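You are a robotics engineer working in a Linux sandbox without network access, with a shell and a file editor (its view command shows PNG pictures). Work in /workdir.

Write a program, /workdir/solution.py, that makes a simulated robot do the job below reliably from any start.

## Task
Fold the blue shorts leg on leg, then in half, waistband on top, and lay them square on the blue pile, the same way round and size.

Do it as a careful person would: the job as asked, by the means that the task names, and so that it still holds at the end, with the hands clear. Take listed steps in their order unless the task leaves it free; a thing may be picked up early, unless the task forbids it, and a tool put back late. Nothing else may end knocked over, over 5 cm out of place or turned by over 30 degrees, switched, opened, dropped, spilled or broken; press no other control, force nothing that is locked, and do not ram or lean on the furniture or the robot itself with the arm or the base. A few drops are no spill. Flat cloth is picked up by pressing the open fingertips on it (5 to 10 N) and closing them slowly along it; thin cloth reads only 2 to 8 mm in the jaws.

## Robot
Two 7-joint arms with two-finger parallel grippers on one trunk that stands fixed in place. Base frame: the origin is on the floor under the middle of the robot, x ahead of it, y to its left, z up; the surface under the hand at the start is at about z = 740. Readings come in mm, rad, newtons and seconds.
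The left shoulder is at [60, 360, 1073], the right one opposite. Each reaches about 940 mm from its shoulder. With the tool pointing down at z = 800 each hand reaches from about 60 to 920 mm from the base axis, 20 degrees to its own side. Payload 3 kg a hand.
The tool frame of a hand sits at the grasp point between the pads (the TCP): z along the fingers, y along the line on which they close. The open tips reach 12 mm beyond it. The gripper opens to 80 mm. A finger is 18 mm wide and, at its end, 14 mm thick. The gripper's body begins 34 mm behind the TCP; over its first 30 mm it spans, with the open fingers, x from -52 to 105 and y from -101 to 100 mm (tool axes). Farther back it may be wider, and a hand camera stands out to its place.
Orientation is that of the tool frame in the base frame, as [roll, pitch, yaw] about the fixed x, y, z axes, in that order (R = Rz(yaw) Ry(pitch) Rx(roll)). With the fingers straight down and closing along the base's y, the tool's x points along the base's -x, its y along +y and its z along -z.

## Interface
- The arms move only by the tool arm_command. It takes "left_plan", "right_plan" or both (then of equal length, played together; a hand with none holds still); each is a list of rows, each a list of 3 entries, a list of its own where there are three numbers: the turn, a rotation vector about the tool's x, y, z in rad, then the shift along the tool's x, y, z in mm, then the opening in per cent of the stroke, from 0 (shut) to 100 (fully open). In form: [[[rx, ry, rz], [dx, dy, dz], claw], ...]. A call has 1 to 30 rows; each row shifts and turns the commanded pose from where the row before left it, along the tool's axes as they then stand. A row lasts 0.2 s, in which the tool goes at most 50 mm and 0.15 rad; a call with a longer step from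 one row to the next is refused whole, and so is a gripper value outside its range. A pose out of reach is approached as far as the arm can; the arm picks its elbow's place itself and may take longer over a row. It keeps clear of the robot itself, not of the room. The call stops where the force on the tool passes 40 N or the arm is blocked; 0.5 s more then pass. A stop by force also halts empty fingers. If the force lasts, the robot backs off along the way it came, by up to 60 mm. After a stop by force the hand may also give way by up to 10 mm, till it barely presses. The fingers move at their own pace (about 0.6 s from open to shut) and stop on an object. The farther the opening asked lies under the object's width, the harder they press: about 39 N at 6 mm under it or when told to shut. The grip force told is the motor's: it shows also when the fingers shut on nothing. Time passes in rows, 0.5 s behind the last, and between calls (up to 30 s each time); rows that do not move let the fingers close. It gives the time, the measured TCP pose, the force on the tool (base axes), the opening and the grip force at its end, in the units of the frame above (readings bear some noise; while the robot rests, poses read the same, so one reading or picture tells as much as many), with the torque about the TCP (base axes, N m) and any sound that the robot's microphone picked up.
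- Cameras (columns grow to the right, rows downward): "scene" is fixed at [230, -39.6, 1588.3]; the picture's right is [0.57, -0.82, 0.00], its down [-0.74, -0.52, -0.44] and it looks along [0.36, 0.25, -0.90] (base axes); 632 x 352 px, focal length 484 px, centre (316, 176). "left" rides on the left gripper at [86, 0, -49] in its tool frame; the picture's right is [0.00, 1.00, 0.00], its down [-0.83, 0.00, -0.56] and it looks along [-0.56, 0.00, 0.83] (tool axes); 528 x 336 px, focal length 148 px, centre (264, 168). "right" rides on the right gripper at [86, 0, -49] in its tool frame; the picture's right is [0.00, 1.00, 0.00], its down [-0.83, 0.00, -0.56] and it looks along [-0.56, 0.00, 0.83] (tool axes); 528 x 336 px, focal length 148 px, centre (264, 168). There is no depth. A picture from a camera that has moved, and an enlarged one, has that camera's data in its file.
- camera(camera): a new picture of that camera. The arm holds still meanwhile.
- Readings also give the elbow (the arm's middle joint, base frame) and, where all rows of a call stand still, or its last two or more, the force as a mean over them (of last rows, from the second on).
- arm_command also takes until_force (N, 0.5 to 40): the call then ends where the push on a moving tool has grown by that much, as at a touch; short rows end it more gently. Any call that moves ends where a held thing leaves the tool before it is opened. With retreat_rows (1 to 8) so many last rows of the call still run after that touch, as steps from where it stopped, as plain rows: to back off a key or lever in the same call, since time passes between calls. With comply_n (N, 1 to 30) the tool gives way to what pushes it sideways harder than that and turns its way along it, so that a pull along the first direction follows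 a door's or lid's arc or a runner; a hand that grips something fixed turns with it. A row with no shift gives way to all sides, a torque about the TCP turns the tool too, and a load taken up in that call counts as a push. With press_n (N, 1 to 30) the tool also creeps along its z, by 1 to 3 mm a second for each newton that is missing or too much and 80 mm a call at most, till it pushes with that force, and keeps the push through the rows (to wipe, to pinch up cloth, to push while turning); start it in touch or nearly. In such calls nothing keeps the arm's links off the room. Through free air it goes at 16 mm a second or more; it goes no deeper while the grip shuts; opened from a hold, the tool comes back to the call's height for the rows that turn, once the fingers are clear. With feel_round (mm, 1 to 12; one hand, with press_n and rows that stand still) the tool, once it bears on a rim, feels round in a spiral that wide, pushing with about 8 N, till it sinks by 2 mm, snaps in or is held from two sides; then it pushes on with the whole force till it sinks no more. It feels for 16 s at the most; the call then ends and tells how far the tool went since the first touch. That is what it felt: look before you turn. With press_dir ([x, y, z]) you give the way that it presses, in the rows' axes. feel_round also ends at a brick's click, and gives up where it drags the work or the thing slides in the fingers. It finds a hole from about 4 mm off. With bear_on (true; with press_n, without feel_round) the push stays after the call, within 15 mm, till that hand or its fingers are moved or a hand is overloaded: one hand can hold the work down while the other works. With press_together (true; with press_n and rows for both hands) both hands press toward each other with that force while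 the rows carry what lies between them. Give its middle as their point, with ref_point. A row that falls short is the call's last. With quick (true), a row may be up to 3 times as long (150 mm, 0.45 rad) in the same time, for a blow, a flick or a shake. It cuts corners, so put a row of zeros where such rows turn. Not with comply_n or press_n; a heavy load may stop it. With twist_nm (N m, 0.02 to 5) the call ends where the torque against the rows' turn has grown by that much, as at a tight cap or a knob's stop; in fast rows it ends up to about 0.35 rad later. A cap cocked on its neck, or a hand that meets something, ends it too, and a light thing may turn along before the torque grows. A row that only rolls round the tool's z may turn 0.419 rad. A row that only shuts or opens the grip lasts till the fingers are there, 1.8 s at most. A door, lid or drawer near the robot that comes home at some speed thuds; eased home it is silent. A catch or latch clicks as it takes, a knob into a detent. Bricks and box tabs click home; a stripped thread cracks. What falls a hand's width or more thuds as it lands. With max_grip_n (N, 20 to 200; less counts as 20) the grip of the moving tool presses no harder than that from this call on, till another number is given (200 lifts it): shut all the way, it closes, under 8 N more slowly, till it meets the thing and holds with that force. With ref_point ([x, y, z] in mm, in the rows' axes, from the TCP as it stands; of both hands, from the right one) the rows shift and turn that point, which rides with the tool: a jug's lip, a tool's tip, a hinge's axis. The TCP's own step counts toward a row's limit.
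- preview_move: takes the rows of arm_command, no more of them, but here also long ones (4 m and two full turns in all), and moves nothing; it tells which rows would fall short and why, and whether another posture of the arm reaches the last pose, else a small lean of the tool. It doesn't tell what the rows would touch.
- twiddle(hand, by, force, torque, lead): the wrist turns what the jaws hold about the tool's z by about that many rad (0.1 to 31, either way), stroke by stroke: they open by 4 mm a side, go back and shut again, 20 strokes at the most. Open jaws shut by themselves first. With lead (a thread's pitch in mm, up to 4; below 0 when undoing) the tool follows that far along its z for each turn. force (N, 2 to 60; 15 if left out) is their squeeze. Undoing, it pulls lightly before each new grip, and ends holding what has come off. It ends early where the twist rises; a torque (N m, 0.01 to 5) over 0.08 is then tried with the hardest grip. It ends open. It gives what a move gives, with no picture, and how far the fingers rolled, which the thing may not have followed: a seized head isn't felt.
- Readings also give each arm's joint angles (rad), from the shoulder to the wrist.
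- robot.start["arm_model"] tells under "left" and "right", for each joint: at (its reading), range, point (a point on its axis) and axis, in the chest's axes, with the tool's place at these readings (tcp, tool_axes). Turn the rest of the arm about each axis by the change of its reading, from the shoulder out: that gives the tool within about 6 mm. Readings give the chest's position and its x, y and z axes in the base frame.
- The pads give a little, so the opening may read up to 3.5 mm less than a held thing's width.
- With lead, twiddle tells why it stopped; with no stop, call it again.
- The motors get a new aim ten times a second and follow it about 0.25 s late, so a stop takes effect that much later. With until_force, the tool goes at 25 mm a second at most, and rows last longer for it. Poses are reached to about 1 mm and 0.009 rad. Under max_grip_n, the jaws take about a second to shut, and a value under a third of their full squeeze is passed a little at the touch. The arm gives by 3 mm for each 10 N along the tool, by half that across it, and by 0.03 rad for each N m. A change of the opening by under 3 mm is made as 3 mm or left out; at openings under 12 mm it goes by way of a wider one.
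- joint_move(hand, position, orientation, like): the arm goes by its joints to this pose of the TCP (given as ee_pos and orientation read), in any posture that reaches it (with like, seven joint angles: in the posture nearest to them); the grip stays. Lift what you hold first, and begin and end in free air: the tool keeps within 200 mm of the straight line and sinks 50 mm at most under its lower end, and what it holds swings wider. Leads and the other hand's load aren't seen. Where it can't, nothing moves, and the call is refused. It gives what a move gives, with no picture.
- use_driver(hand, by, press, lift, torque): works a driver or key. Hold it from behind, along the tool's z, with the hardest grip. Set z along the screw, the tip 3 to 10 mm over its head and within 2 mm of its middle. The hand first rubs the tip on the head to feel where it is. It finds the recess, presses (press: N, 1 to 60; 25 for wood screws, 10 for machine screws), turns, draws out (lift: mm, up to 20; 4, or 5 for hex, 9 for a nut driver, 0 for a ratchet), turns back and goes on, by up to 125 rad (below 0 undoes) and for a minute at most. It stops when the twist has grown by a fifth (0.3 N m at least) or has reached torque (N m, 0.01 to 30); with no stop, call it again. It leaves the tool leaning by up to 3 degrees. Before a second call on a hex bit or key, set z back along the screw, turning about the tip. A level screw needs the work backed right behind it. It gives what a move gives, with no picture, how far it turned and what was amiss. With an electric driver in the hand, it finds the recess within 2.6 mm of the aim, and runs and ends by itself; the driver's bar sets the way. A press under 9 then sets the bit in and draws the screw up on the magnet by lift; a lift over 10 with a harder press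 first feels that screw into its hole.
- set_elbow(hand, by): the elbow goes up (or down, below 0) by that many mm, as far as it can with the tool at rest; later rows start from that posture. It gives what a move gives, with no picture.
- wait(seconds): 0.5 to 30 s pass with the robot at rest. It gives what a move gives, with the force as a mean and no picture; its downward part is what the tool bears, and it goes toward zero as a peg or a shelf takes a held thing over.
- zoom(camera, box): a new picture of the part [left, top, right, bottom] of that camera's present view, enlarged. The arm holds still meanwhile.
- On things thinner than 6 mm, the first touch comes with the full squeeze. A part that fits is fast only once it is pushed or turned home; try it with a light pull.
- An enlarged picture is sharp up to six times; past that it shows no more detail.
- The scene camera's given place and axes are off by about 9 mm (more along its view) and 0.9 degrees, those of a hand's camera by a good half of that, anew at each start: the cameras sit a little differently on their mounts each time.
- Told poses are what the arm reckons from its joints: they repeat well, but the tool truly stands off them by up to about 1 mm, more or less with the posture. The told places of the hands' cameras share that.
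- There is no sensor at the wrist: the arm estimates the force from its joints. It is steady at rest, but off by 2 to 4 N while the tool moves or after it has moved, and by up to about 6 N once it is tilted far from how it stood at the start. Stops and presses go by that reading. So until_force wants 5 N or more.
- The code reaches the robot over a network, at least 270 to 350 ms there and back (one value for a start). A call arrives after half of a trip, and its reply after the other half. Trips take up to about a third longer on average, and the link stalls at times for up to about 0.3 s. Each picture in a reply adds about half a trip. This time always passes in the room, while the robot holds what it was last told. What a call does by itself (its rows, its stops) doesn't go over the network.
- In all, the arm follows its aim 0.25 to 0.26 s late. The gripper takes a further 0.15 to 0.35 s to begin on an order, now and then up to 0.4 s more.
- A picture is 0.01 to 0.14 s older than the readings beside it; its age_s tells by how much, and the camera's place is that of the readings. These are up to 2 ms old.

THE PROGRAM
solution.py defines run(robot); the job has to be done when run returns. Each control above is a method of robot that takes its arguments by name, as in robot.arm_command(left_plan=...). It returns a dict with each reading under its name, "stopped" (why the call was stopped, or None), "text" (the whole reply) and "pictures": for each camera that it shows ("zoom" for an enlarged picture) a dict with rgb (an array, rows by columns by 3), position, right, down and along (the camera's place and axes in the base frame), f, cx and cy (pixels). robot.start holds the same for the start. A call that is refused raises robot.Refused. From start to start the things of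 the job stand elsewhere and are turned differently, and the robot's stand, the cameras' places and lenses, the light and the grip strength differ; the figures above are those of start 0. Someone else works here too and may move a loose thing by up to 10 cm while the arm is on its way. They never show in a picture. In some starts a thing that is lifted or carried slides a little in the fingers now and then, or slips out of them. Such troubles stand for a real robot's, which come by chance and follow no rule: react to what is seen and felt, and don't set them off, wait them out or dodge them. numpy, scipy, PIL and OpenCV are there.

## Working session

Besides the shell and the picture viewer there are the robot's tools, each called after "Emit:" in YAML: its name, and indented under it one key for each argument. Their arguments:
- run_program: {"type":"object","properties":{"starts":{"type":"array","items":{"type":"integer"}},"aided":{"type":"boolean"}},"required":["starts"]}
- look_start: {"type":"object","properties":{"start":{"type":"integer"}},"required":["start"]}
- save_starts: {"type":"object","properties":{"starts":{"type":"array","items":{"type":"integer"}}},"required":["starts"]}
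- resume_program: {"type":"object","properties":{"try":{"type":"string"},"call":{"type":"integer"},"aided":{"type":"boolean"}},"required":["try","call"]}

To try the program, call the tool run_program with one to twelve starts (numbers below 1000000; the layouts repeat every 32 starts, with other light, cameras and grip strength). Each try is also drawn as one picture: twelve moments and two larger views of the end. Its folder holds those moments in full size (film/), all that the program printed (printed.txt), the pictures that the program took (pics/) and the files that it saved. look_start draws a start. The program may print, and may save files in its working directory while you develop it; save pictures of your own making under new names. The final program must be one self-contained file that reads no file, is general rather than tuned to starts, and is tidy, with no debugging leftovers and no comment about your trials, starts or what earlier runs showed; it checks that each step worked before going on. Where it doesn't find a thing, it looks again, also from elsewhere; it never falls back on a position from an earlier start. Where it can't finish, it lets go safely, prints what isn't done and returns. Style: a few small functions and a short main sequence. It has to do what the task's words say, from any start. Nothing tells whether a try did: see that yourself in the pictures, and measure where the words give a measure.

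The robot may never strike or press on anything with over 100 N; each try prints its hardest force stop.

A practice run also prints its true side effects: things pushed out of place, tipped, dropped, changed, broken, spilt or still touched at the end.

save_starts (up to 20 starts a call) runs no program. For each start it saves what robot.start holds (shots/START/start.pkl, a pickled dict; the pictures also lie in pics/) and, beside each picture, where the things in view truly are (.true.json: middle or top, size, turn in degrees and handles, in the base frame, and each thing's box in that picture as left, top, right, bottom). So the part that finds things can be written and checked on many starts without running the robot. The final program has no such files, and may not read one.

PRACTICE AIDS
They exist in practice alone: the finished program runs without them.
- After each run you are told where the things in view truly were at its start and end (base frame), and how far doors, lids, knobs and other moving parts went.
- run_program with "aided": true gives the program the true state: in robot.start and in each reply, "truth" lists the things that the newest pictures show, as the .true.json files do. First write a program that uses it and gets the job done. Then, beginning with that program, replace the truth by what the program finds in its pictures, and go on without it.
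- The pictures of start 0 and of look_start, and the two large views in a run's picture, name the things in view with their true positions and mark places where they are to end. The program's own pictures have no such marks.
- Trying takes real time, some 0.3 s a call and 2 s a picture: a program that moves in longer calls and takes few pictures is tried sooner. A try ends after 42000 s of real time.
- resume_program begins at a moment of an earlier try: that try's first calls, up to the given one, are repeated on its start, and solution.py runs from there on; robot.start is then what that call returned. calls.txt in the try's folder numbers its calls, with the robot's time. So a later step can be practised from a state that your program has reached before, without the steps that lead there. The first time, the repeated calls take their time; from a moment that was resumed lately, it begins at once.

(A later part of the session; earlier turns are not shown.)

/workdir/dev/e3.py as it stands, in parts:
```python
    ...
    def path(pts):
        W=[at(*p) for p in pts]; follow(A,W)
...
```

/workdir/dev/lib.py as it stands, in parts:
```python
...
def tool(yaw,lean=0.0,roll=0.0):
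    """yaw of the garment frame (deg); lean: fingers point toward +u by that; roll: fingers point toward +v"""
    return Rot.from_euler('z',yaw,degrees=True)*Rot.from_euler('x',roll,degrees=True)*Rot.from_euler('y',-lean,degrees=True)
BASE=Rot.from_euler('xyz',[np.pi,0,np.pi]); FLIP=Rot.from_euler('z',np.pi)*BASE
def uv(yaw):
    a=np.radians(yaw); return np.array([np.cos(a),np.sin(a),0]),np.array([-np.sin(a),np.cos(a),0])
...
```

View /workdir/dev/a.png

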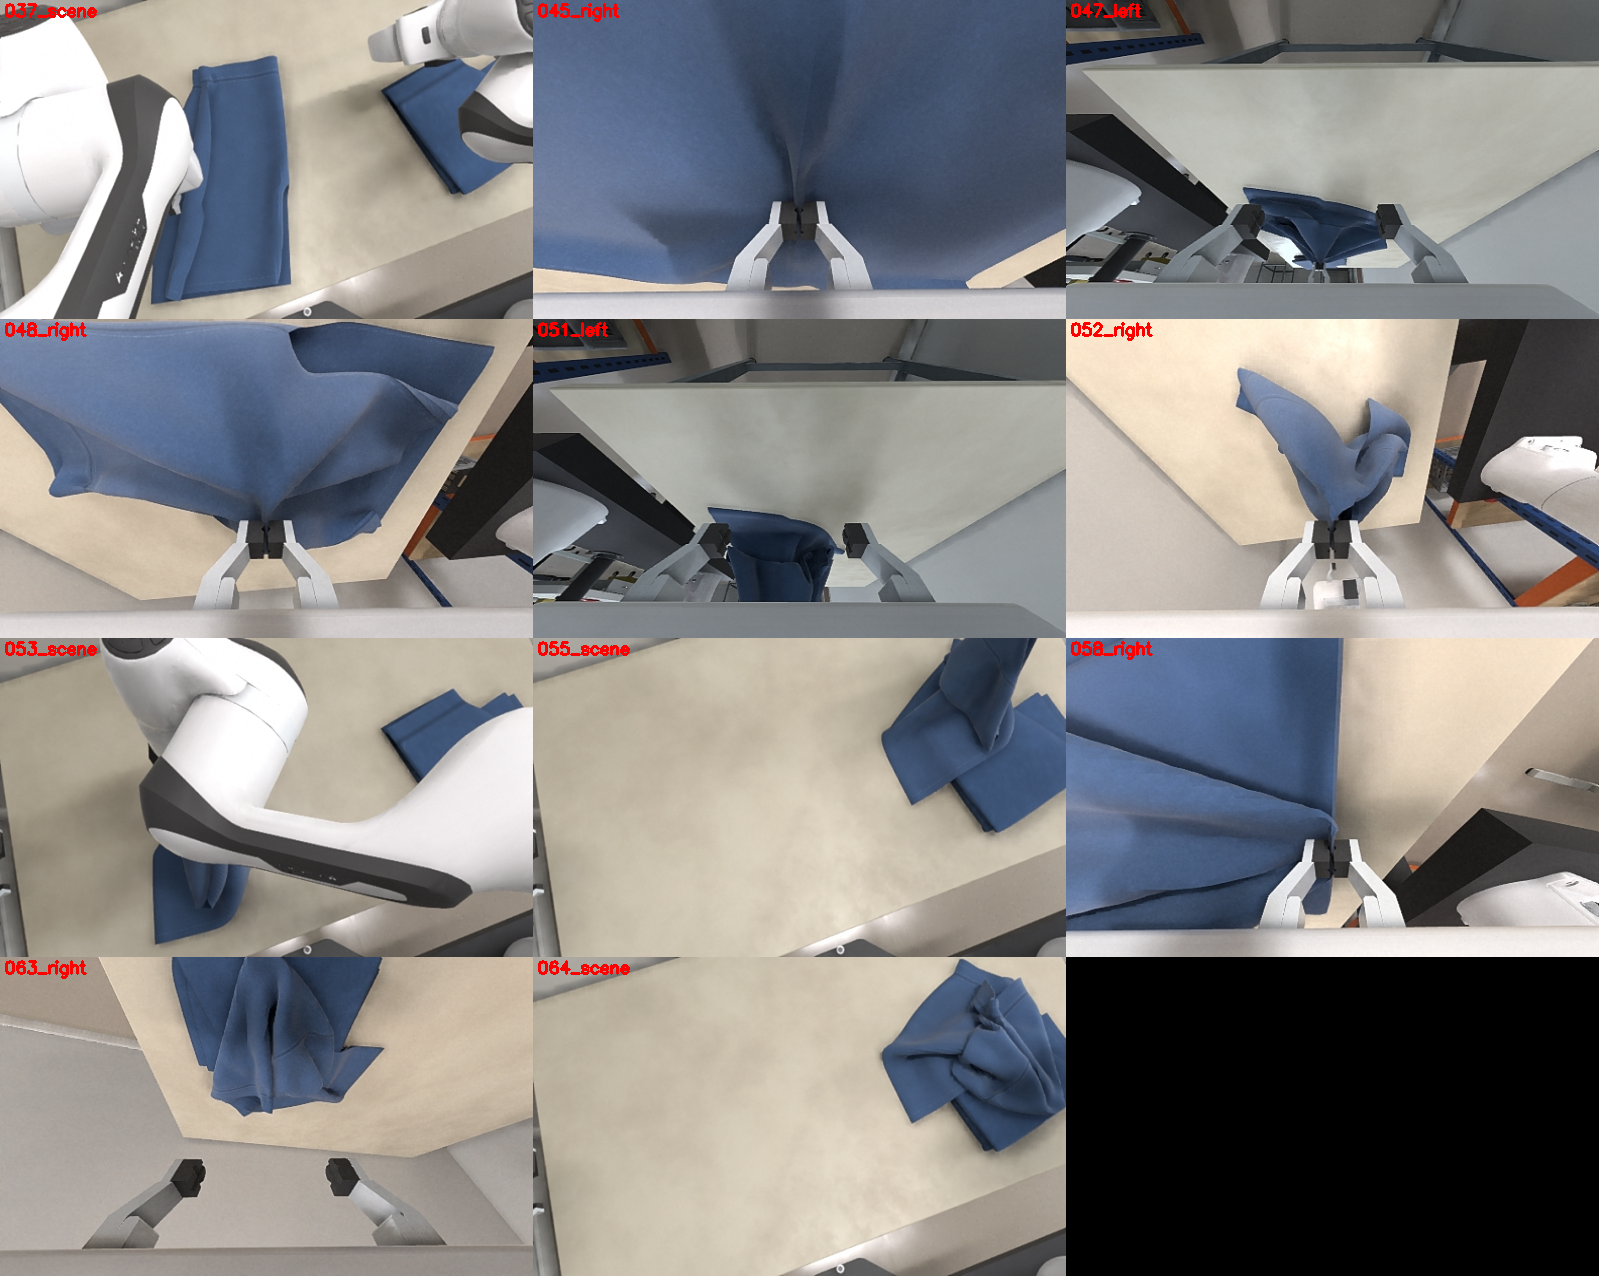

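```bash
cd /workdir; cat >> dev/lib.py <<'E'
SH={'left':np.array([60,360,1073.]),'right':np.array([60,-360,1073.])}
def spare(h,p,R):
    z=R.apply([0,0,1]); d=np.array(p)-207*z-SH[h]; a=d@z; r=np.linalg.norm(d-a*z)
    return 719-np.hypot(a,r-88)
E
cat > dev/r1.py <<'E'
import sys; sys.path.insert(0,'dev')
from lib import *
print('check', spare('right',[780.6,86.7,795.2],tool(-11,20)*FLIP))
for xh,c in [(283,80),(283,110),(263,152),(233,160),(333,135),(333,150),(325,130),(263,220)]:
    s=f'{xh} {c} '
    for psi,ln,t in [(0,0,287),(0,20,287),(25,20,285),(25,25,275),(35,30,275)]:
        s+=f' R{psi}/{ln}/{t}:{spare("right",[xh+27,c+t,755],tool(psi,ln)*BASE):.0f}'
    for psi,ln in [(0,20),(0,30),(-15,30)]:
        s+=f' L{psi}/{ln}:{spare("left",[xh+458,c-180,765],tool(psi,ln)*FLIP):.0f}'
    s+=f'  D: R {spare("right",[xh+465,c-172,757],tool(90,15)*BASE):.0f}'
    print(s)
import json
for s in range(32):
    T=[t for c in ['scene','left','right'] for t in json.load(open(f'shots/{s}/pics/000_{c}.true.json'))['things'] if t['name'].startswith('folded') and t['centre'][2]>760]
    if not T: continue
    th=T[0]['yaw']+90; u,v=uv(th); p=np.array(T[0]['centre'])-118*u+132*v; p[2]=795
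    print(s,th,p.round(),[round(spare('left',p,tool(th-90,ln,ro)*BASE)) for ln,ro in[(0,0),(15,0),(15,20),(30,0),(30,20)]],end=' | ' if s%2==0 else '\n')
E
python3 dev/r1.py
```

```text
check -0.27676729233496644
283 80  R0/0/287:29 R0/20/287:45 R25/20/285:70 R25/25/275:86 R35/30/275:101 L0/20:26 L0/30:42 L-15/30:51  D: R 74
283 110  R0/0/287:1 R0/20/287:17 R25/20/285:41 R25/25/275:58 R35/30/275:73 L0/20:43 L0/30:59 L-15/30:67  D: R 65
263 152  R0/0/287:-33 R0/20/287:-19 R25/20/285:6 R25/25/275:23 R35/30/275:38 L0/20:82 L0/30:98 L-15/30:105  D: R 68
233 160  R0/0/287:-33 R0/20/287:-21 R25/20/285:5 R25/25/275:21 R35/30/275:36 L0/20:111 L0/30:127 L-15/30:134  D: R 91
333 135  R0/0/287:-39 R0/20/287:-20 R25/20/285:4 R25/25/275:21 R35/30/275:36 L0/20:15 L0/30:32 L-15/30:39  D: R 10
333 150  R0/0/287:-53 R0/20/287:-34 R25/20/285:-10 R25/25/275:7 R35/30/275:22 L0/20:22 L0/30:40 L-15/30:46  D: R 5
325 130  R0/0/287:-31 R0/20/287:-13 R25/20/285:11 R25/25/275:28 R35/30/275:43 L0/20:19 L0/30:36 L-15/30:43  D: R 19
263 220  R0/0/287:-98 R0/20/287:-85 R25/20/285:-59 R25/25/275:-42 R35/30/275:-27 L0/20:115 L0/30:132 L-15/30:137  D: R 38
0 7.0 [ 392. -347.  795.] [22, 66, 80, 97, 107] | 1 0.0 [ 510. -283.  795.] [19, 57, 85, 84, 105]
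2 -7.0 [ 395. -327.  795.] [39, 78, 105, 106, 125] | 3 -24.0 [ 610. -295.  795.] [-52, -32, 17, -18, 24]
4 13.0 [ 364. -355.  795.] [26, 72, 78, 104, 108] | 5 5.0 [ 423. -361.  795.] [-4, 40, 57, 71, 83]
6 1.0 [ 323. -224.  795.] [162, 203, 221, 232, 242] | 7 13.0 [ 480. -380.  795.] [-47, -2, 11, 30, 39]
8 3.0 [ 336. -338.  795.] [52, 96, 110, 127, 136] | 9 5.0 [ 394. -276.  795.] [85, 127, 145, 157, 168]
10 -11.0 [ 415. -297.  795.] [56, 92, 124, 118, 141] | 11 -4.0 [ 400. -339.  795.] [26, 66, 90, 95, 112]
12 -8.0 [ 410. -345.  795.] [17, 55, 83, 83, 103] | 13 9.0 [ 466. -387.  795.] [-46, -2, 13, 29, 40]
14 -20.0 [ 569. -314.  795.] [-41, -16, 29, 2, 40] | 16 2.0 [ 399. -211.  795.] [138, 178, 200, 206, 220] | 17 4.0 [ 511. -383.  795.] [-65, -23, -1, 7, 23]
18 19.0 [ 369. -381.  795.] [1, 47, 47, 80, 80] | 20 4.0 [ 351. -284.  795.] [97, 140, 155, 169, 179] | 21 -15.0 [ 466. -254.  795.] [67, 97, 135, 119, 149]
22 4.0 [ 489. -389.  795.] [-59, -17, 5, 14, 29] | 23 6.0 [ 446. -360.  795.] [-13, 30, 48, 61, 73]
24 -10.0 [ 432. -294.  795.] [51, 87, 119, 113, 136] | 25 6.0 [ 472. -362.  795.] [-28, 15, 35, 46, 59]
26 -3.0 [ 535. -316.  795.] [-23, 14, 46, 41, 64] | 27 0.0 [ 409. -299.  795.] [57, 98, 121, 127, 142]
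28 -3.0 [ 550. -313.  795.] [-29, 7, 40, 34, 58] | 29 13.0 [ 442. -364.  795.] [-15, 30, 41, 62, 69]
30 -19.0 [ 465. -210.  795.] [104, 130, 171, 148, 182] | 31 1.0 [ 492. -267.  795.] [42, 80, 108, 108, 127]
```

```bash
cd /workdir; ls; ls dev runs; cat dev/lib.py
```

```text
dev
pics
runs
shots
solution.py
start0
dev:
a.png
b.png
e1.py
e2.py
e3.py
e4.py
e5.py
lib.py
m0.png
m1.png
m2.png
m3.png
mont.py
r1.py
summ.py
v1.py
v2.py

runs:
002_start1
004_start0
005_start0
006_start0
006_start3
007_start0
007_start3
007_start4
007_start5
008_start4
009_start4
import numpy as np, cv2, pickle, time
from scipy.spatial.transform import Rotation as Rot
HANDS=('left','right')
def down(yaw=0.0, tilt=(0,0,0)):
    """tool pointing down, yaw in deg about base z; tilt = rotvec (deg) in base axes applied afterwards"""
    return Rot.from_rotvec(np.radians(tilt))*Rot.from_euler('z',yaw,degrees=True)*Rot.from_euler('xyz',[np.pi,0,np.pi])
class Arms:
    def __init__(s,robot):
        s.r=robot; s.last=robot.start
        s.grip={h:(100.0 if robot.start[h+'_grip_width']>40 else 0.0) for h in HANDS}
    def pose(s,h):
        return np.array(s.last[h+'_ee_pos'],float), Rot.from_euler('xyz',s.last[h+'_orientation'])
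    def rows(s,h,poses):
        p,R=s.pose(h); out=[]
        for q,Q,g in poses:
            out.append([(R.inv()*Q).as_rotvec().tolist(), R.inv().apply(np.array(q)-p).tolist(), float(g)])
            p,R=np.array(q,float),Q
        return out
    def play(s,paths,**kw):
        n=len(next(iter(paths.values())))
        for i in range(0,n,30):
            s.last=s.r.arm_command(**{h+'_plan':s.rows(h,P[i:i+30]) for h,P in paths.items()},**kw)
            for h,P in paths.items(): s.grip[h]=P[i:i+30][-1][2]
            if s.last['stopped']:
                print('STOP',s.last['stopped']); break
        return s.last
    def move(s,step=40,turn=0.12,hold=0,**t):
        kw={k:t.pop(k) for k in list(t) if k not in HANDS}
        n=1; G={}
        for h,v in t.items():
            p,R=s.pose(h); q=np.array(v[0],float); Q=v[1] if len(v)>1 and v[1] is not None else R
            g=v[2] if len(v)>2 else s.grip[h]
            rv=(R.inv()*Q).as_rotvec()
            G[h]=(p,R,q,rv,g)
            n=max(n,int(np.ceil(np.linalg.norm(q-p)/step)),int(np.ceil(np.linalg.norm(rv)/turn)))
        paths={h:[(p+(q-p)*min(1,k/n),R*Rot.from_rotvec(rv*min(1,k/n)),g) for k in range(1,n+1+hold)] for h,(p,R,q,rv,g) in G.items()}
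        return s.play(paths,**kw)
    def say(s,tag):
        L=s.last
        print(tag,'t',L['clock'],*[f"| {h[0]} {L[h+'_ee_pos']} {L[h+'_orientation']} F{L[h+'_wrist_force']} w{L[h+'_grip_width']} g{L[h+'_grip_force']}" for h in HANDS])
def project(pic,P):
    d=np.atleast_2d(P)-pic['position']; z=d@pic['along']
    return np.stack([pic['cx']+pic['f']*(d@pic['right'])/z,pic['cy']+pic['f']*(d@pic['down'])/z],-1),z
def ortho(pic,z=745,x=(200,950),y=(-750,650),res=1.0):
    X,Y=np.meshgrid(np.arange(x[1],x[0],-res),np.arange(y[1],y[0],-res),indexing='ij')
    uv,d=project(pic,np.stack([X.ravel(),Y.ravel(),np.full(X.size,z)],-1))
    uv[d<=0]=-10
    uv=(uv-0.5).reshape(*X.shape,2).astype(np.float32)
    return cv2.remap(pic['rgb'],uv[...,0],uv[...,1],cv2.INTER_LINEAR)
def pinch(A,hands,force=7,n=12,end=0):
    g0={h:A.grip[h] for h in hands}
    z=[0,0,0]
    plans={h+'_plan':[[z,z,g0[h]]]*4+[[z,z,g0[h]+(end-g0[h])*k/n] for k in range(1,n+1)]+[[z,z,end]]*2 for h in hands}
    A.last=A.r.arm_command(press_n=force,**plans)
    for h in hands: A.grip[h]=end
def snap(A,cam='scene'):
    r=A.r.camera(camera=cam)
    for t in r.get('truth',[]):
        if t['name']=='blue shorts': print('   truth',{k:v for k,v in t.items() if k not in('box','name','corners')})
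    return r['pictures'][cam]
def tool(yaw,lean=0.0,roll=0.0):
    """yaw of the garment frame (deg); lean: fingers point toward +u by that; roll: fingers point toward +v"""
    return Rot.from_euler('z',yaw,degrees=True)*Rot.from_euler('x',roll,degrees=True)*Rot.from_euler('y',-lean,degrees=True)
BASE=Rot.from_euler('xyz',[np.pi,0,np.pi]); FLIP=Rot.from_euler('z',np.pi)*BASE
def uv(yaw):
    a=np.radians(yaw); return np.array([np.cos(a),np.sin(a),0]),np.array([-np.sin(a),np.cos(a),0])
Z=np.array([0,0,1.0])
def truth(r):
    return [t for t in r.get('truth',[]) if t['name']=='blue shorts'][0]
def pinch2(A,shift,force=7,n=8,wait=4):
    """shift: base-frame TCP travel per hand while closing"""
    z=[0,0,0]; plans={}
    for h,d in shift.items():
        g=A.grip[h]; s=(A.pose(h)[1].inv().apply(d)/n).tolist()
        plans[h+'_plan']=[[z,z,g]]*wait+[[z,s,g*(1-k/n)] for k in range(1,n+1)]+[[z,z,0]]*2
        A.grip[h]=0
    A.last=A.r.arm_command(press_n=force,**plans)
    if A.last['stopped']: print('STOP',A.last['stopped'])
LAYOUTS= {0: [526.8, 308.1, 1060.1], 1: [467.5, 320.4, 1011.6], 2: [599.4, 309.5, 1061.4], 3: [518.2, 354.3, 1013.8], 4: [542.4, 287.7, 1036.2], 5: [578.7, 287.8, 1061.8], 6: [446.5, 408.2, 1069.7], 7: [526.9, 290.1, 1073.4], 8: [534.1, 287.5, 1062.1], 9: [477.2, 343.9, 1039.7], 10: [436.6, 305.6, 1062.9], 11: [440.8, 284.0, 1050.7], 12: [607.3, 315.7, 984.1], 13: [503.7, 304.7, 1058.2], 14: [545.7, 313.9, 1077.0], 15: [438.9, 314.8, 1028.0], 16: [417.2, 344.4, 1027.3], 17: [457.7, 303.3, 994.2], 18: [543.4, 324.8, 995.4], 19: [514.7, 406.8, 1066.1], 20: [425.3, 399.9, 1007.1], 21: [495.0, 422.0, 1070.0], 22: [475.5, 224.0, 1064.7], 23: [468.7, 212.7, 1038.6], 24: [603.7, 329.9, 973.4], 25: [478.1, 304.1, 1003.2], 26: [538.2, 243.7, 1060.3], 27: [512.1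, 327.4, 1081.6], 28: [477.2, 316.7, 973.0], 29: [624.8, 294.2, 973.0], 30: [375.5, 393.8, 1030.4], 31: [497.0, 485.1, 981.0]}
def layout(robot):
    return min(LAYOUTS,key=lambda s:np.linalg.norm(np.array(LAYOUTS[s])-robot.start['left_ee_pos']))
def follow(A,way,step=35,turn=0.12,**kw):
    """way: list of {hand:(p,R,g)}; subdivides where needed"""
    cur={h:(*A.pose(h),A.grip[h]) for h in way[0]}; paths={h:[] for h in cur}
    for w in way:
        n=1
        for h in cur:
            n=max(n,int(np.ceil(np.linalg.norm(w[h][0]-cur[h][0])/step)),int(np.ceil((cur[h][1].inv()*w[h][1]).magnitude()/turn)))
        for h,(p,R,g) in cur.items():
            rv=(R.inv()*w[h][1]).as_rotvec()
            paths[h]+=[(p+(w[h][0]-p)*k/n,R*Rot.from_rotvec(rv*k/n),w[h][2]) for k in range(1,n+1)]
        cur=w
    return A.play(paths,**kw)
SH={'left':np.array([60,360,1073.]),'right':np.array([60,-360,1073.])}
def spare(h,p,R):
    z=R.apply([0,0,1]); d=np.array(p)-207*z-SH[h]; a=d@z; r=np.linalg.norm(d-a*z)
    return 719-np.hypot(a,r-88)
```

```bash
cd /workdir; cat dev/e3.py; echo -----; cat dev/e4.py; echo -----; cat dev/e5.py; echo ----; cat dev/mont.py; cat shots/0/pics/*scene*.true.json
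```

```text
def run(robot):
    A=Arms(robot); t0=time.time()
    C=np.array(truth(robot.start)['own_corners']); C[:,2]=755
    VAR=[0,3,4,5].index(layout(robot))
    u,v=uv(0); H=(C[0]+C[1])/2
    inset,op,sh,force=[(35,60,0,8),(31,50,18,10),(26,40,0,10),(40,70,26,8)][VAR]; inr=16
    lean=20
    pl=H+22*u-(315-inset)*v; pr=H+458*u-(197-inr)*v
    Rl=lambda y:tool(y)*BASE; Rr=lambda y:tool(y,lean)*FLIP
    A.move(left=([420,150,950],Rl(0),op),right=([650,-300,950],tool(100)*BASE,50))
    A.move(left=([380,50,850],Rl(0),op),right=(pr+80*Z,Rr(0),50))
    A.move(left=(pl+50*Z,Rl(0)),right=(pr+50*Z,Rr(0))); A.say('above'); 
    A.move(left=(pl+8*Z,Rl(0)),right=(pr+8*Z,Rr(0)),step=20); A.say('low')
    pinch2(A,{'left':sh*v,'right':18*v},force,n=10); A.say('pinched'); print(time.time()-t0)
    snap(A,'left');snap(A,'right')
    rl,rr=315-inset-op*0.4+8,197-inr-12
    if A.last['left_grip_width']<1: return
    A.move(left=(H+22*u-(rl-10)*v+50*Z,Rl(0)),right=(H+458*u-(rr-10)*v+50*Z,Rr(0)),step=20); A.say('lift')
    th=-12; H=np.array([305,30,755.]); u,v=uv(th)
    A.move(left=(H+22*u-(rl-15)*v+50*Z,Rl(th)),right=(H+458*u-(rr-15)*v+50*Z,Rr(th)),step=15); A.say('drag')
    r=robot.camera(camera='scene'); T=truth(r); print(T)
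    C=np.array(T['own_corners']); C[:,2]=755
    # frame from the two corners of the half that stays
    d=C[3]-C[0]; th=np.degrees(np.arctan2(d[1],d[0])-np.arctan2(-122,479)); u,v=uv(th); H=C[0]-317*v; print('frame',H,th)
    def at(a,b): return {'left':(H+22*u+a*rl*v+b*rl*Z,Rl(th),0),'right':(H+458*u+a*rr*v+b*rr*Z,Rr(th),0)}
    def path(pts):
        W=[at(*p) for p in pts]; follow(A,W)
    path([(-np.cos(a),np.sin(a)) for a in np.radians(np.linspace(18,95,13))]); A.say('apex'); 
    snap(A,'left');snap(A,'right');snap(A)
    path([(0.087+0.8*k,0.996-0.8*k+0.08*np.sin(np.pi*k)) for k in np.linspace(0,1,14)[1:]]); A.say('down')
    snap(A,'left');snap(A,'right')
    A.move(left=(H+22*u+(rl+5)*v+12*Z,),right=(H+458*u+(rr+5)*v+14*Z,),step=15); A.say('end')
    snap(A,'left');snap(A,'right')
    pl,pr=A.pose('left')[0],A.pose('right')[0]
    A.move(left=(pl+15*v,None,50),right=(pr+15*v,None,50),step=5); A.say('open')
    snap(A,'left');snap(A,'right')
    A.move(left=(pl+50*v+10*Z,),right=(pr+40*v+10*Z,),step=12)
    A.move(left=(pl+50*v+100*Z,),right=(pr+40*v+100*Z,))
    A.move(left=([450,250,1050],down(0,(0,25,0)),100),right=([600,-250,1000],tool(0,30)*FLIP,100))
    snap(A,'left');snap(A,'right');snap(A)
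    print(time.time()-t0)
-----
def run(robot):
    A=Arms(robot); t0=time.time()
    th=-11.2; u,v=uv(th); H=np.array([304.5,33,752.])   # TCP height with tips on the table
    def view():
        A.move(left=(H+200*u+230*v+170*Z,tool(th,20)*BASE,100)); snap(A,'left')
    view()
    A.move(left=(H+10*u+230*v+50*Z,tool(th,0)*BASE,0)); snap(A,'left')
    R=tool(th-90)*BASE
    def stroke(s,t1,t2,h):
        A.move(left=(H+s*u+t1*v+50*Z,R,60))
        follow(A,[{'left':(H+s*u+t*v+z*Z,R,60)} for t,z in[(t1,h),(t2,h),(t2+10,60)]],step=20); A.say('stroke')
    stroke(250,150,310,9); snap(A,'left'); view()
    stroke(50,210,335,9); snap(A,'left')
    stroke(400,120,270,11); view()
    print(time.time()-t0)
-----
def run(robot):
    A=Arms(robot); t0=time.time()
    th=-11.2; u,v=uv(th); H=np.array([304.5,33,752.])   # TCP height with tips on the table
    R=tool(th-90)*BASE
    A.move(left=(H+250*u+150*v+50*Z,R,60),right=([550,-250,950],tool(th+90)*BASE,60))
    follow(A,[{'left':(H+250*u+t*v+z*Z,R,60)} for t,z in[(150,9),(310,9),(320,60)]],step=20); A.say('stroke')
    R=tool(th+90)*BASE; g=H+205*u+145*v
    A.move(left=([560,520,900],tool(-90,10)*BASE,100),right=(g+60*Z,R,50))
    A.move(right=(g+12*Z,R,50))
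    pinch2(A,{'right':0*u},9,n=10); A.say('pinched'); snap(A,'right')
    A.move(right=(g+120*Z,R),step=20); snap(A,'left'); snap(A,'right')
    A.move(right=(g+310*Z,R),step=20); A.say('up'); snap(A,'left'); snap(A,'right');snap(A)
    print(time.time()-t0)
    u,v=uv(13); c=np.array([509,-457,784.]); R=tool(13+90)*BASE
    A.move(right=(c+135*u+290*Z,R),step=30); snap(A)
    follow(A,[{'right':(c+s*u+z*Z,R,0)} for s,z in[(110,240),(-100,40),(-135,8)]],step=20); A.say('laid'); snap(A,'right')
    p=A.pose('right')[0]
    A.move(right=(p,R,50),hold=3); A.move(right=(p+100*Z,R,50))
    A.move(right=(c-60*u+260*Z,tool(13,20)*BASE,100)); snap(A,'right'); snap(A)
    print(time.time()-t0)
----
import sys,glob,cv2,numpy as np,os
d=sys.argv[1]; pat=sys.argv[2] if len(sys.argv)>2 else '*'; cols=int(sys.argv[3]) if len(sys.argv)>3 else 3
fs=[f for f in sorted(glob.glob(f'{d}/pics/{pat}.png')) if not os.path.basename(f).startswith('000')]
if len(sys.argv)>4: fs=fs[slice(*[int(a) if a else None for a in sys.argv[4].split(':')])]
W=1600//cols; H=int(W*0.6)
ims=[]
for f in fs:
    im=cv2.resize(cv2.imread(f),(W,H),interpolation=cv2.INTER_AREA); cv2.putText(im,os.path.basename(f)[:-4],(4,16),0,0.55,(0,0,255),2); ims.append(im)
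while len(ims)%cols: ims.append(np.zeros((H,W,3),np.uint8))
cv2.imwrite('dev/a.png',np.vstack([np.hstack(ims[i:i+cols]) for i in range(0,len(ims),cols)]))
{"time_s": 0.0, "things": [{"name": "blue shorts", "centre": [578.0, 70.0, 743.0], "corners": [[340.0, 387.0, 746.0], [340.0, -247.0, 746.0], [820.0, -128.0, 747.0], [819.0, 265.0, 751.0]], "top_z": 758.0, "own_corners": [[340.0, 387.0, 746.0], [340.0, -247.0, 746.0], [820.0, -128.0, 747.0], [819.0, 265.0, 751.0]], "lies_open": 1.0, "neck": [820.0, 70.0, 742.0], "box": [169, 70, 505, 352]}, {"name": "folded blue shorts", "centre": [525.0, -464.0, 764.0], "size": [317.0, 278.0, 16.0], "yaw": -83.0, "tilt": 0, "foot_top_z": [756.0, 772.0], "box": [615, 323, 632, 346]}, {"name": "folded blue shorts", "centre": [518.0, -462.0, 748.0], "size": [317.0, 278.0, 16.0], "yaw": -86.0, "tilt": 0, "foot_top_z": [737.0, 758.0]}]}
```

View /workdir/start0/pics/000_scene.png

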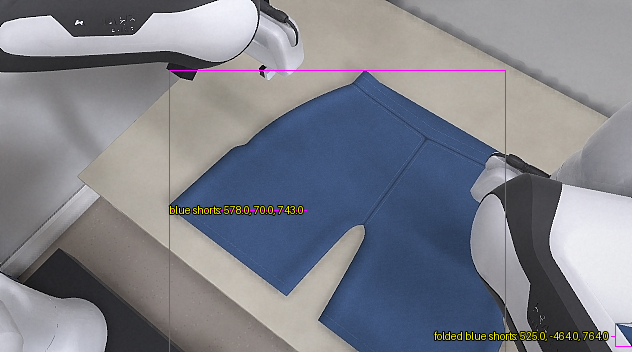

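```bash
cd /workdir; ls runs/009_start4 runs/009_start4/pics runs/008_start4/pics runs/007_start4/pics; cat dev/summ.py; python3 dev/summ.py 2>/dev/null | head -50
```

```text
runs/007_start4/pics:
000_left.json
000_left.png
000_right.json
000_right.png
000_scene.json
000_scene.png
008_left.json
008_left.png
009_right.json
009_right.png
013_scene.json
013_scene.png
015_left.json
015_left.png
016_right.json
016_right.png
017_scene.json
017_scene.png
019_left.json
019_left.png
020_right.json
020_right.png
023_left.json
023_left.png
024_right.json
024_right.png
026_left.json
026_left.png
027_right.json
027_right.png
032_left.json
032_left.png
033_right.json
033_right.png
034_scene.json
034_scene.png

runs/008_start4/pics:
036_scene.json
036_scene.png
038_left.json
038_left.png
040_left.json
040_left.png
045_left.json
045_left.png
047_left.json
047_left.png
051_left.json
051_left.png
057_left.json
057_left.png

runs/009_start4:
calls.txt
film
film.png
pics
printed.txt
solution.py

runs/009_start4/pics:
037_scene.json
037_scene.png
045_right.json
045_right.png
047_left.json
047_left.png
048_right.json
048_right.png
051_left.json
051_left.png
052_right.json
052_right.png
053_scene.json
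053_scene.png
055_scene.json
055_scene.png
058_right.json
058_right.png
063_right.json
063_right.png
064_scene.json
064_scene.png
import json,pickle,glob,numpy as np,cv2
for s in range(32):
    seen={}
    for c in ['scene','left','right']:
        for t in json.load(open(f'shots/{s}/pics/000_{c}.true.json'))['things']:
            seen[(t['name'],tuple(t['centre']))]=t
    st=pickle.load(open(f'shots/{s}/start.pkl','rb'))
    print(s, 'L',st['left_ee_pos'],'R',st['right_ee_pos'],'cam',st['pictures']['scene']['position'],st['chest position'])
    for k,t in seen.items():
        print('    ',t['name'],t['centre'],t.get('corners',''),t.get('size',''),t.get('yaw',''),t.get('foot_top_z',''))
for g in range(4):
    rows=[]
    for s in range(g*8,g*8+8):
        st=pickle.load(open(f'shots/{s}/start.pkl','rb'))
        ims=[cv2.resize(st['pictures'][c]['rgb'],(316,190),interpolation=cv2.INTER_AREA) for c in ['scene','left','right']]
        im=np.hstack(ims).copy(); cv2.putText(im,str(s),(5,20),0,0.7,(255,0,0),2)
        rows.append(im)
    im=np.hstack([np.vstack(rows[:4]),np.vstack(rows[4:])])
    cv2.imwrite(f'dev/m{g}.png',im[:,:,::-1])
0 L [526.8, 308.1, 1060.1] R [539.4, -149.9, 1027.4] cam [ 230.   -39.6 1588.3] [0.1, 0.0, 1072.9]
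     blue shorts [578.0, 70.0, 743.0] [[340.0, 387.0, 746.0], [340.0, -247.0, 746.0], [820.0, -128.0, 747.0], [819.0, 265.0, 751.0]]   
     folded blue shorts [525.0, -464.0, 764.0]  [317.0, 278.0, 16.0] -83.0 [756.0, 772.0]
     folded blue shorts [518.0, -462.0, 748.0]  [317.0, 278.0, 16.0] -86.0 [737.0, 758.0]
1 L [467.5, 320.4, 1011.6] R [594.0, -127.9, 1021.8] cam [ 347.6  -40.6 1612. ] [0.1, -0.1, 1073.1]
     blue shorts [581.0, 129.0, 743.0] [[345.0, 448.0, 746.0], [341.0, -186.0, 746.0], [821.0, -71.0, 747.0], [823.0, 322.0, 751.0]]   
     folded blue shorts [628.0, -415.0, 764.0]  [317.0, 278.0, 16.0] -90.0 [756.0, 772.0]
     folded blue shorts [619.0, -416.0, 748.0]  [317.0, 278.0, 16.0] -93.0 [737.0, 758.0]
2 L [599.4, 309.5, 1061.4] R [603.3, -127.6, 1008.2] cam [ 299.2  160.5 1642.9] [-0.1, 0.0, 1072.9]
     blue shorts [533.0, 110.0, 743.0] [[282.0, -196.0, 746.0], [766.0, -98.0, 747.0], [782.0, 294.0, 751.0], [309.0, 437.0, 746.0]]   
     folded blue shorts [496.0, -472.0, 764.0]  [317.0, 278.0, 16.0] -97.0 [756.0, 772.0]
     folded blue shorts [490.0, -464.0, 748.0]  [317.0, 278.0, 16.0] -100.0 [737.0, 758.0]
3 L [518.2, 354.3, 1013.8] R [556.7, -220.5, 1057.7] cam [ 203.2  207.2 1635.3] [-0.0, 0.2, 1073.1]
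     blue shorts [578.0, 70.0, 743.0] [[340.0, 387.0, 746.0], [340.0, -247.0, 746.0], [820.0, -128.0, 747.0], [819.0, 265.0, 751.0]]   
     folded blue shorts [664.0, -464.0, 764.0]  [317.0, 278.0, 16.0] -114.0 [756.0, 772.0]
     folded blue shorts [672.0, -449.0, 748.0]  [317.0, 278.0, 16.0] -116.0 [737.0, 758.0]
4 L [542.4, 287.7, 1036.2] R [547.8, -121.8, 1055.7] cam [ 291.7  109.5 1599.6] [-0.2, -0.0, 1072.9]
     blue shorts [578.0, 70.0, 743.0] [[340.0, 387.0, 746.0], [340.0, -247.0, 746.0], [820.0, -128.0, 747.0], [819.0, 265.0, 751.0]]   
     folded blue shorts [509.0, -457.0, 764.0]  [317.0, 278.0, 16.0] -77.0 [756.0, 772.0]
     folded blue shorts [503.0, -452.0, 748.0]  [317.0, 278.0, 16.0] -80.0 [737.0, 758.0]
5 L [578.7, 287.8, 1061.8] R [570.7, -205.4, 1003.7] cam [ 220.5  -32.3 1625.1] [0.1, -0.1, 1073.2]
     blue shorts [578.0, 70.0, 743.0] [[340.0, 387.0, 746.0], [340.0, -247.0, 746.0], [820.0, -128.0, 747.0], [819.0, 265.0, 751.0]]   
     folded blue shorts [552.0, -482.0, 764.0]  [317.0, 278.0, 16.0] -85.0 [756.0, 772.0]
     folded blue shorts [545.0, -481.0, 748.0]  [317.0, 278.0, 16.0] -87.0 [737.0, 758.0]
6 L [446.5, 408.2, 1069.7] R [628.0, -118.8, 1065.1] cam [ 588.1  212.7 1687.3] [0.1, -0.1, 1073.0]
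     blue shorts [528.0, 170.0, 743.0] [[290.0, 487.0, 746.0], [290.0, -147.0, 746.0], [770.0, -28.0, 747.0], [769.0, 365.0, 751.0]]   
     folded blue shorts [443.0, -354.0, 764.0]  [317.0, 278.0, 16.0] -89.0 [756.0, 772.0]
     folded blue shorts [435.0, -357.0, 748.0]  [317.0, 278.0, 16.0] -91.0 [737.0, 758.0]
7 L [526.9, 290.1, 1073.4] R [543.0, -121.7, 991.9] cam [ 212.   -32.3 1570.3] [0.2, -0.0, 1072.9]
     blue shorts [578.0, 70.0, 743.0] [[340.0, 387.0, 746.0], [340.0, -247.0, 746.0], [820.0, -128.0, 747.0], [819.0, 265.0, 751.0]]   
     folded blue shorts [625.0, -482.0, 764.0]  [317.0, 278.0, 16.0] -77.0 [756.0, 772.0]
     folded blue shorts [619.0, -476.0, 748.0]  [317.0, 278.0, 16.0] -79.0 [737.0, 758.0]
8 L [534.1, 287.5, 1062.1] R [589.6, -150.6, 1046.5] cam [ 581.6  110.6 1636. ] [-0.0, -0.0, 1073.0]
     blue shorts [532.0, 130.0, 743.0] [[268.0, 425.0, 746.0], [323.0, -207.0, 746.0], [790.0, -47.0, 747.0], [755.0, 345.0, 751.0]]   
     folded blue shorts [461.0, -464.0, 764.0]  [317.0, 278.0, 16.0] -87.0 [756.0, 772.0]
     folded blue shorts [453.0, -465.0, 748.0]  [317.0, 278.0, 16.0] -90.0 [737.0, 758.0]
9 L [477.2, 343.9, 1039.7] R [499.0, -122.9, 1079.5] cam [ 176.5  236.2 1604.4] [0.2, -0.0, 1073.0]
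     blue shorts [505.0, 187.0, 743.0] [[257.0, -122.0, 746.0], [740.0, -19.0, 747.0], [752.0, 373.0, 751.0], [278.0, 512.0, 747.0]]   
     folded blue shorts [523.0, -397.0, 764.0]  [317.0, 278.0, 16.0] -85.0 [756.0, 772.0]
     folded blue shorts [516.0, -396.0, 748.0]  [317.0, 278.0, 16.0] -87.0 [737.0, 758.0]
10 L [436.6, 305.6, 1062.9] R [571.2, -119.5, 1052.6] cam [ 179.6  -56.2 1586. ] [-0.1, 0.0, 1073.0]
     blue shorts [563.0, 101.0, 743.0] [[322.0, 416.0, 746.0], [329.0, -218.0, 746.0], [807.0, -94.0, 747.0], [802.0, 298.0, 751.0]]   
     folded blue shorts [506.0, -449.0, 764.0]  [317.0, 278.0, 16.0] -101.0 [756.0, 772.0]
     folded blue shorts [503.0, -439.0, 748.0]  [317.0, 278.0, 16.0] -103.0 [737.0, 758.0]
11 L [440.8, 284.0, 1050.7] R [588.7, -212.3, 1039.9] cam [ 292.2  205.4 1621. ] [-0.0, -0.1, 1072.9]
     blue shorts [578.0, 70.0, 743.0] [[340.0, 387.0, 746.0], [340.0, -247.0, 746.0], [820.0, -128.0, 747.0], [819.0, 265.0, 751.0]]   
     folded blue shorts [509.0, -479.0, 764.0]  [317.0, 278.0, 16.0] -94.0 [756.0, 772.0]
     folded blue shorts [501.0, -475.0, 748.0]  [317.0, 278.0, 16.0] -97.0 [737.0, 758.0]
12 L [607.3, 315.7, 984.1] R [635.4, -177.6, 1048.2] cam [ 530.3   41.8 1681.9] [-0.1, -0.1, 1073.0]
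     blue shorts [569.0, 109.0, 743.0] [[333.0, 428.0, 746.0], [329.0, -206.0, 746.0], [809.0, -91.0, 747.0], [811.0, 302.0, 751.0]]   
```

```bash
cd /workdir; python3 dev/mont.py runs/009_start4 '*' 3; ls runs/004_start0/pics runs/002_start1/pics pics
```

```text
pics:

runs/002_start1/pics:
000_left.json
000_left.png
000_right.json
000_right.png
000_scene.json
000_scene.png

runs/004_start0/pics:
000_left.json
000_left.png
000_right.json
000_right.png
000_scene.json
000_scene.png
002_right.json
002_right.png
003_zoom.json
003_zoom.png
004_left.json
004_left.png
005_zoom.json
005_zoom.png
008_right.json
008_right.png
009_zoom.json
009_zoom.png
013_right.json
013_right.png
014_zoom.json
014_zoom.png
```

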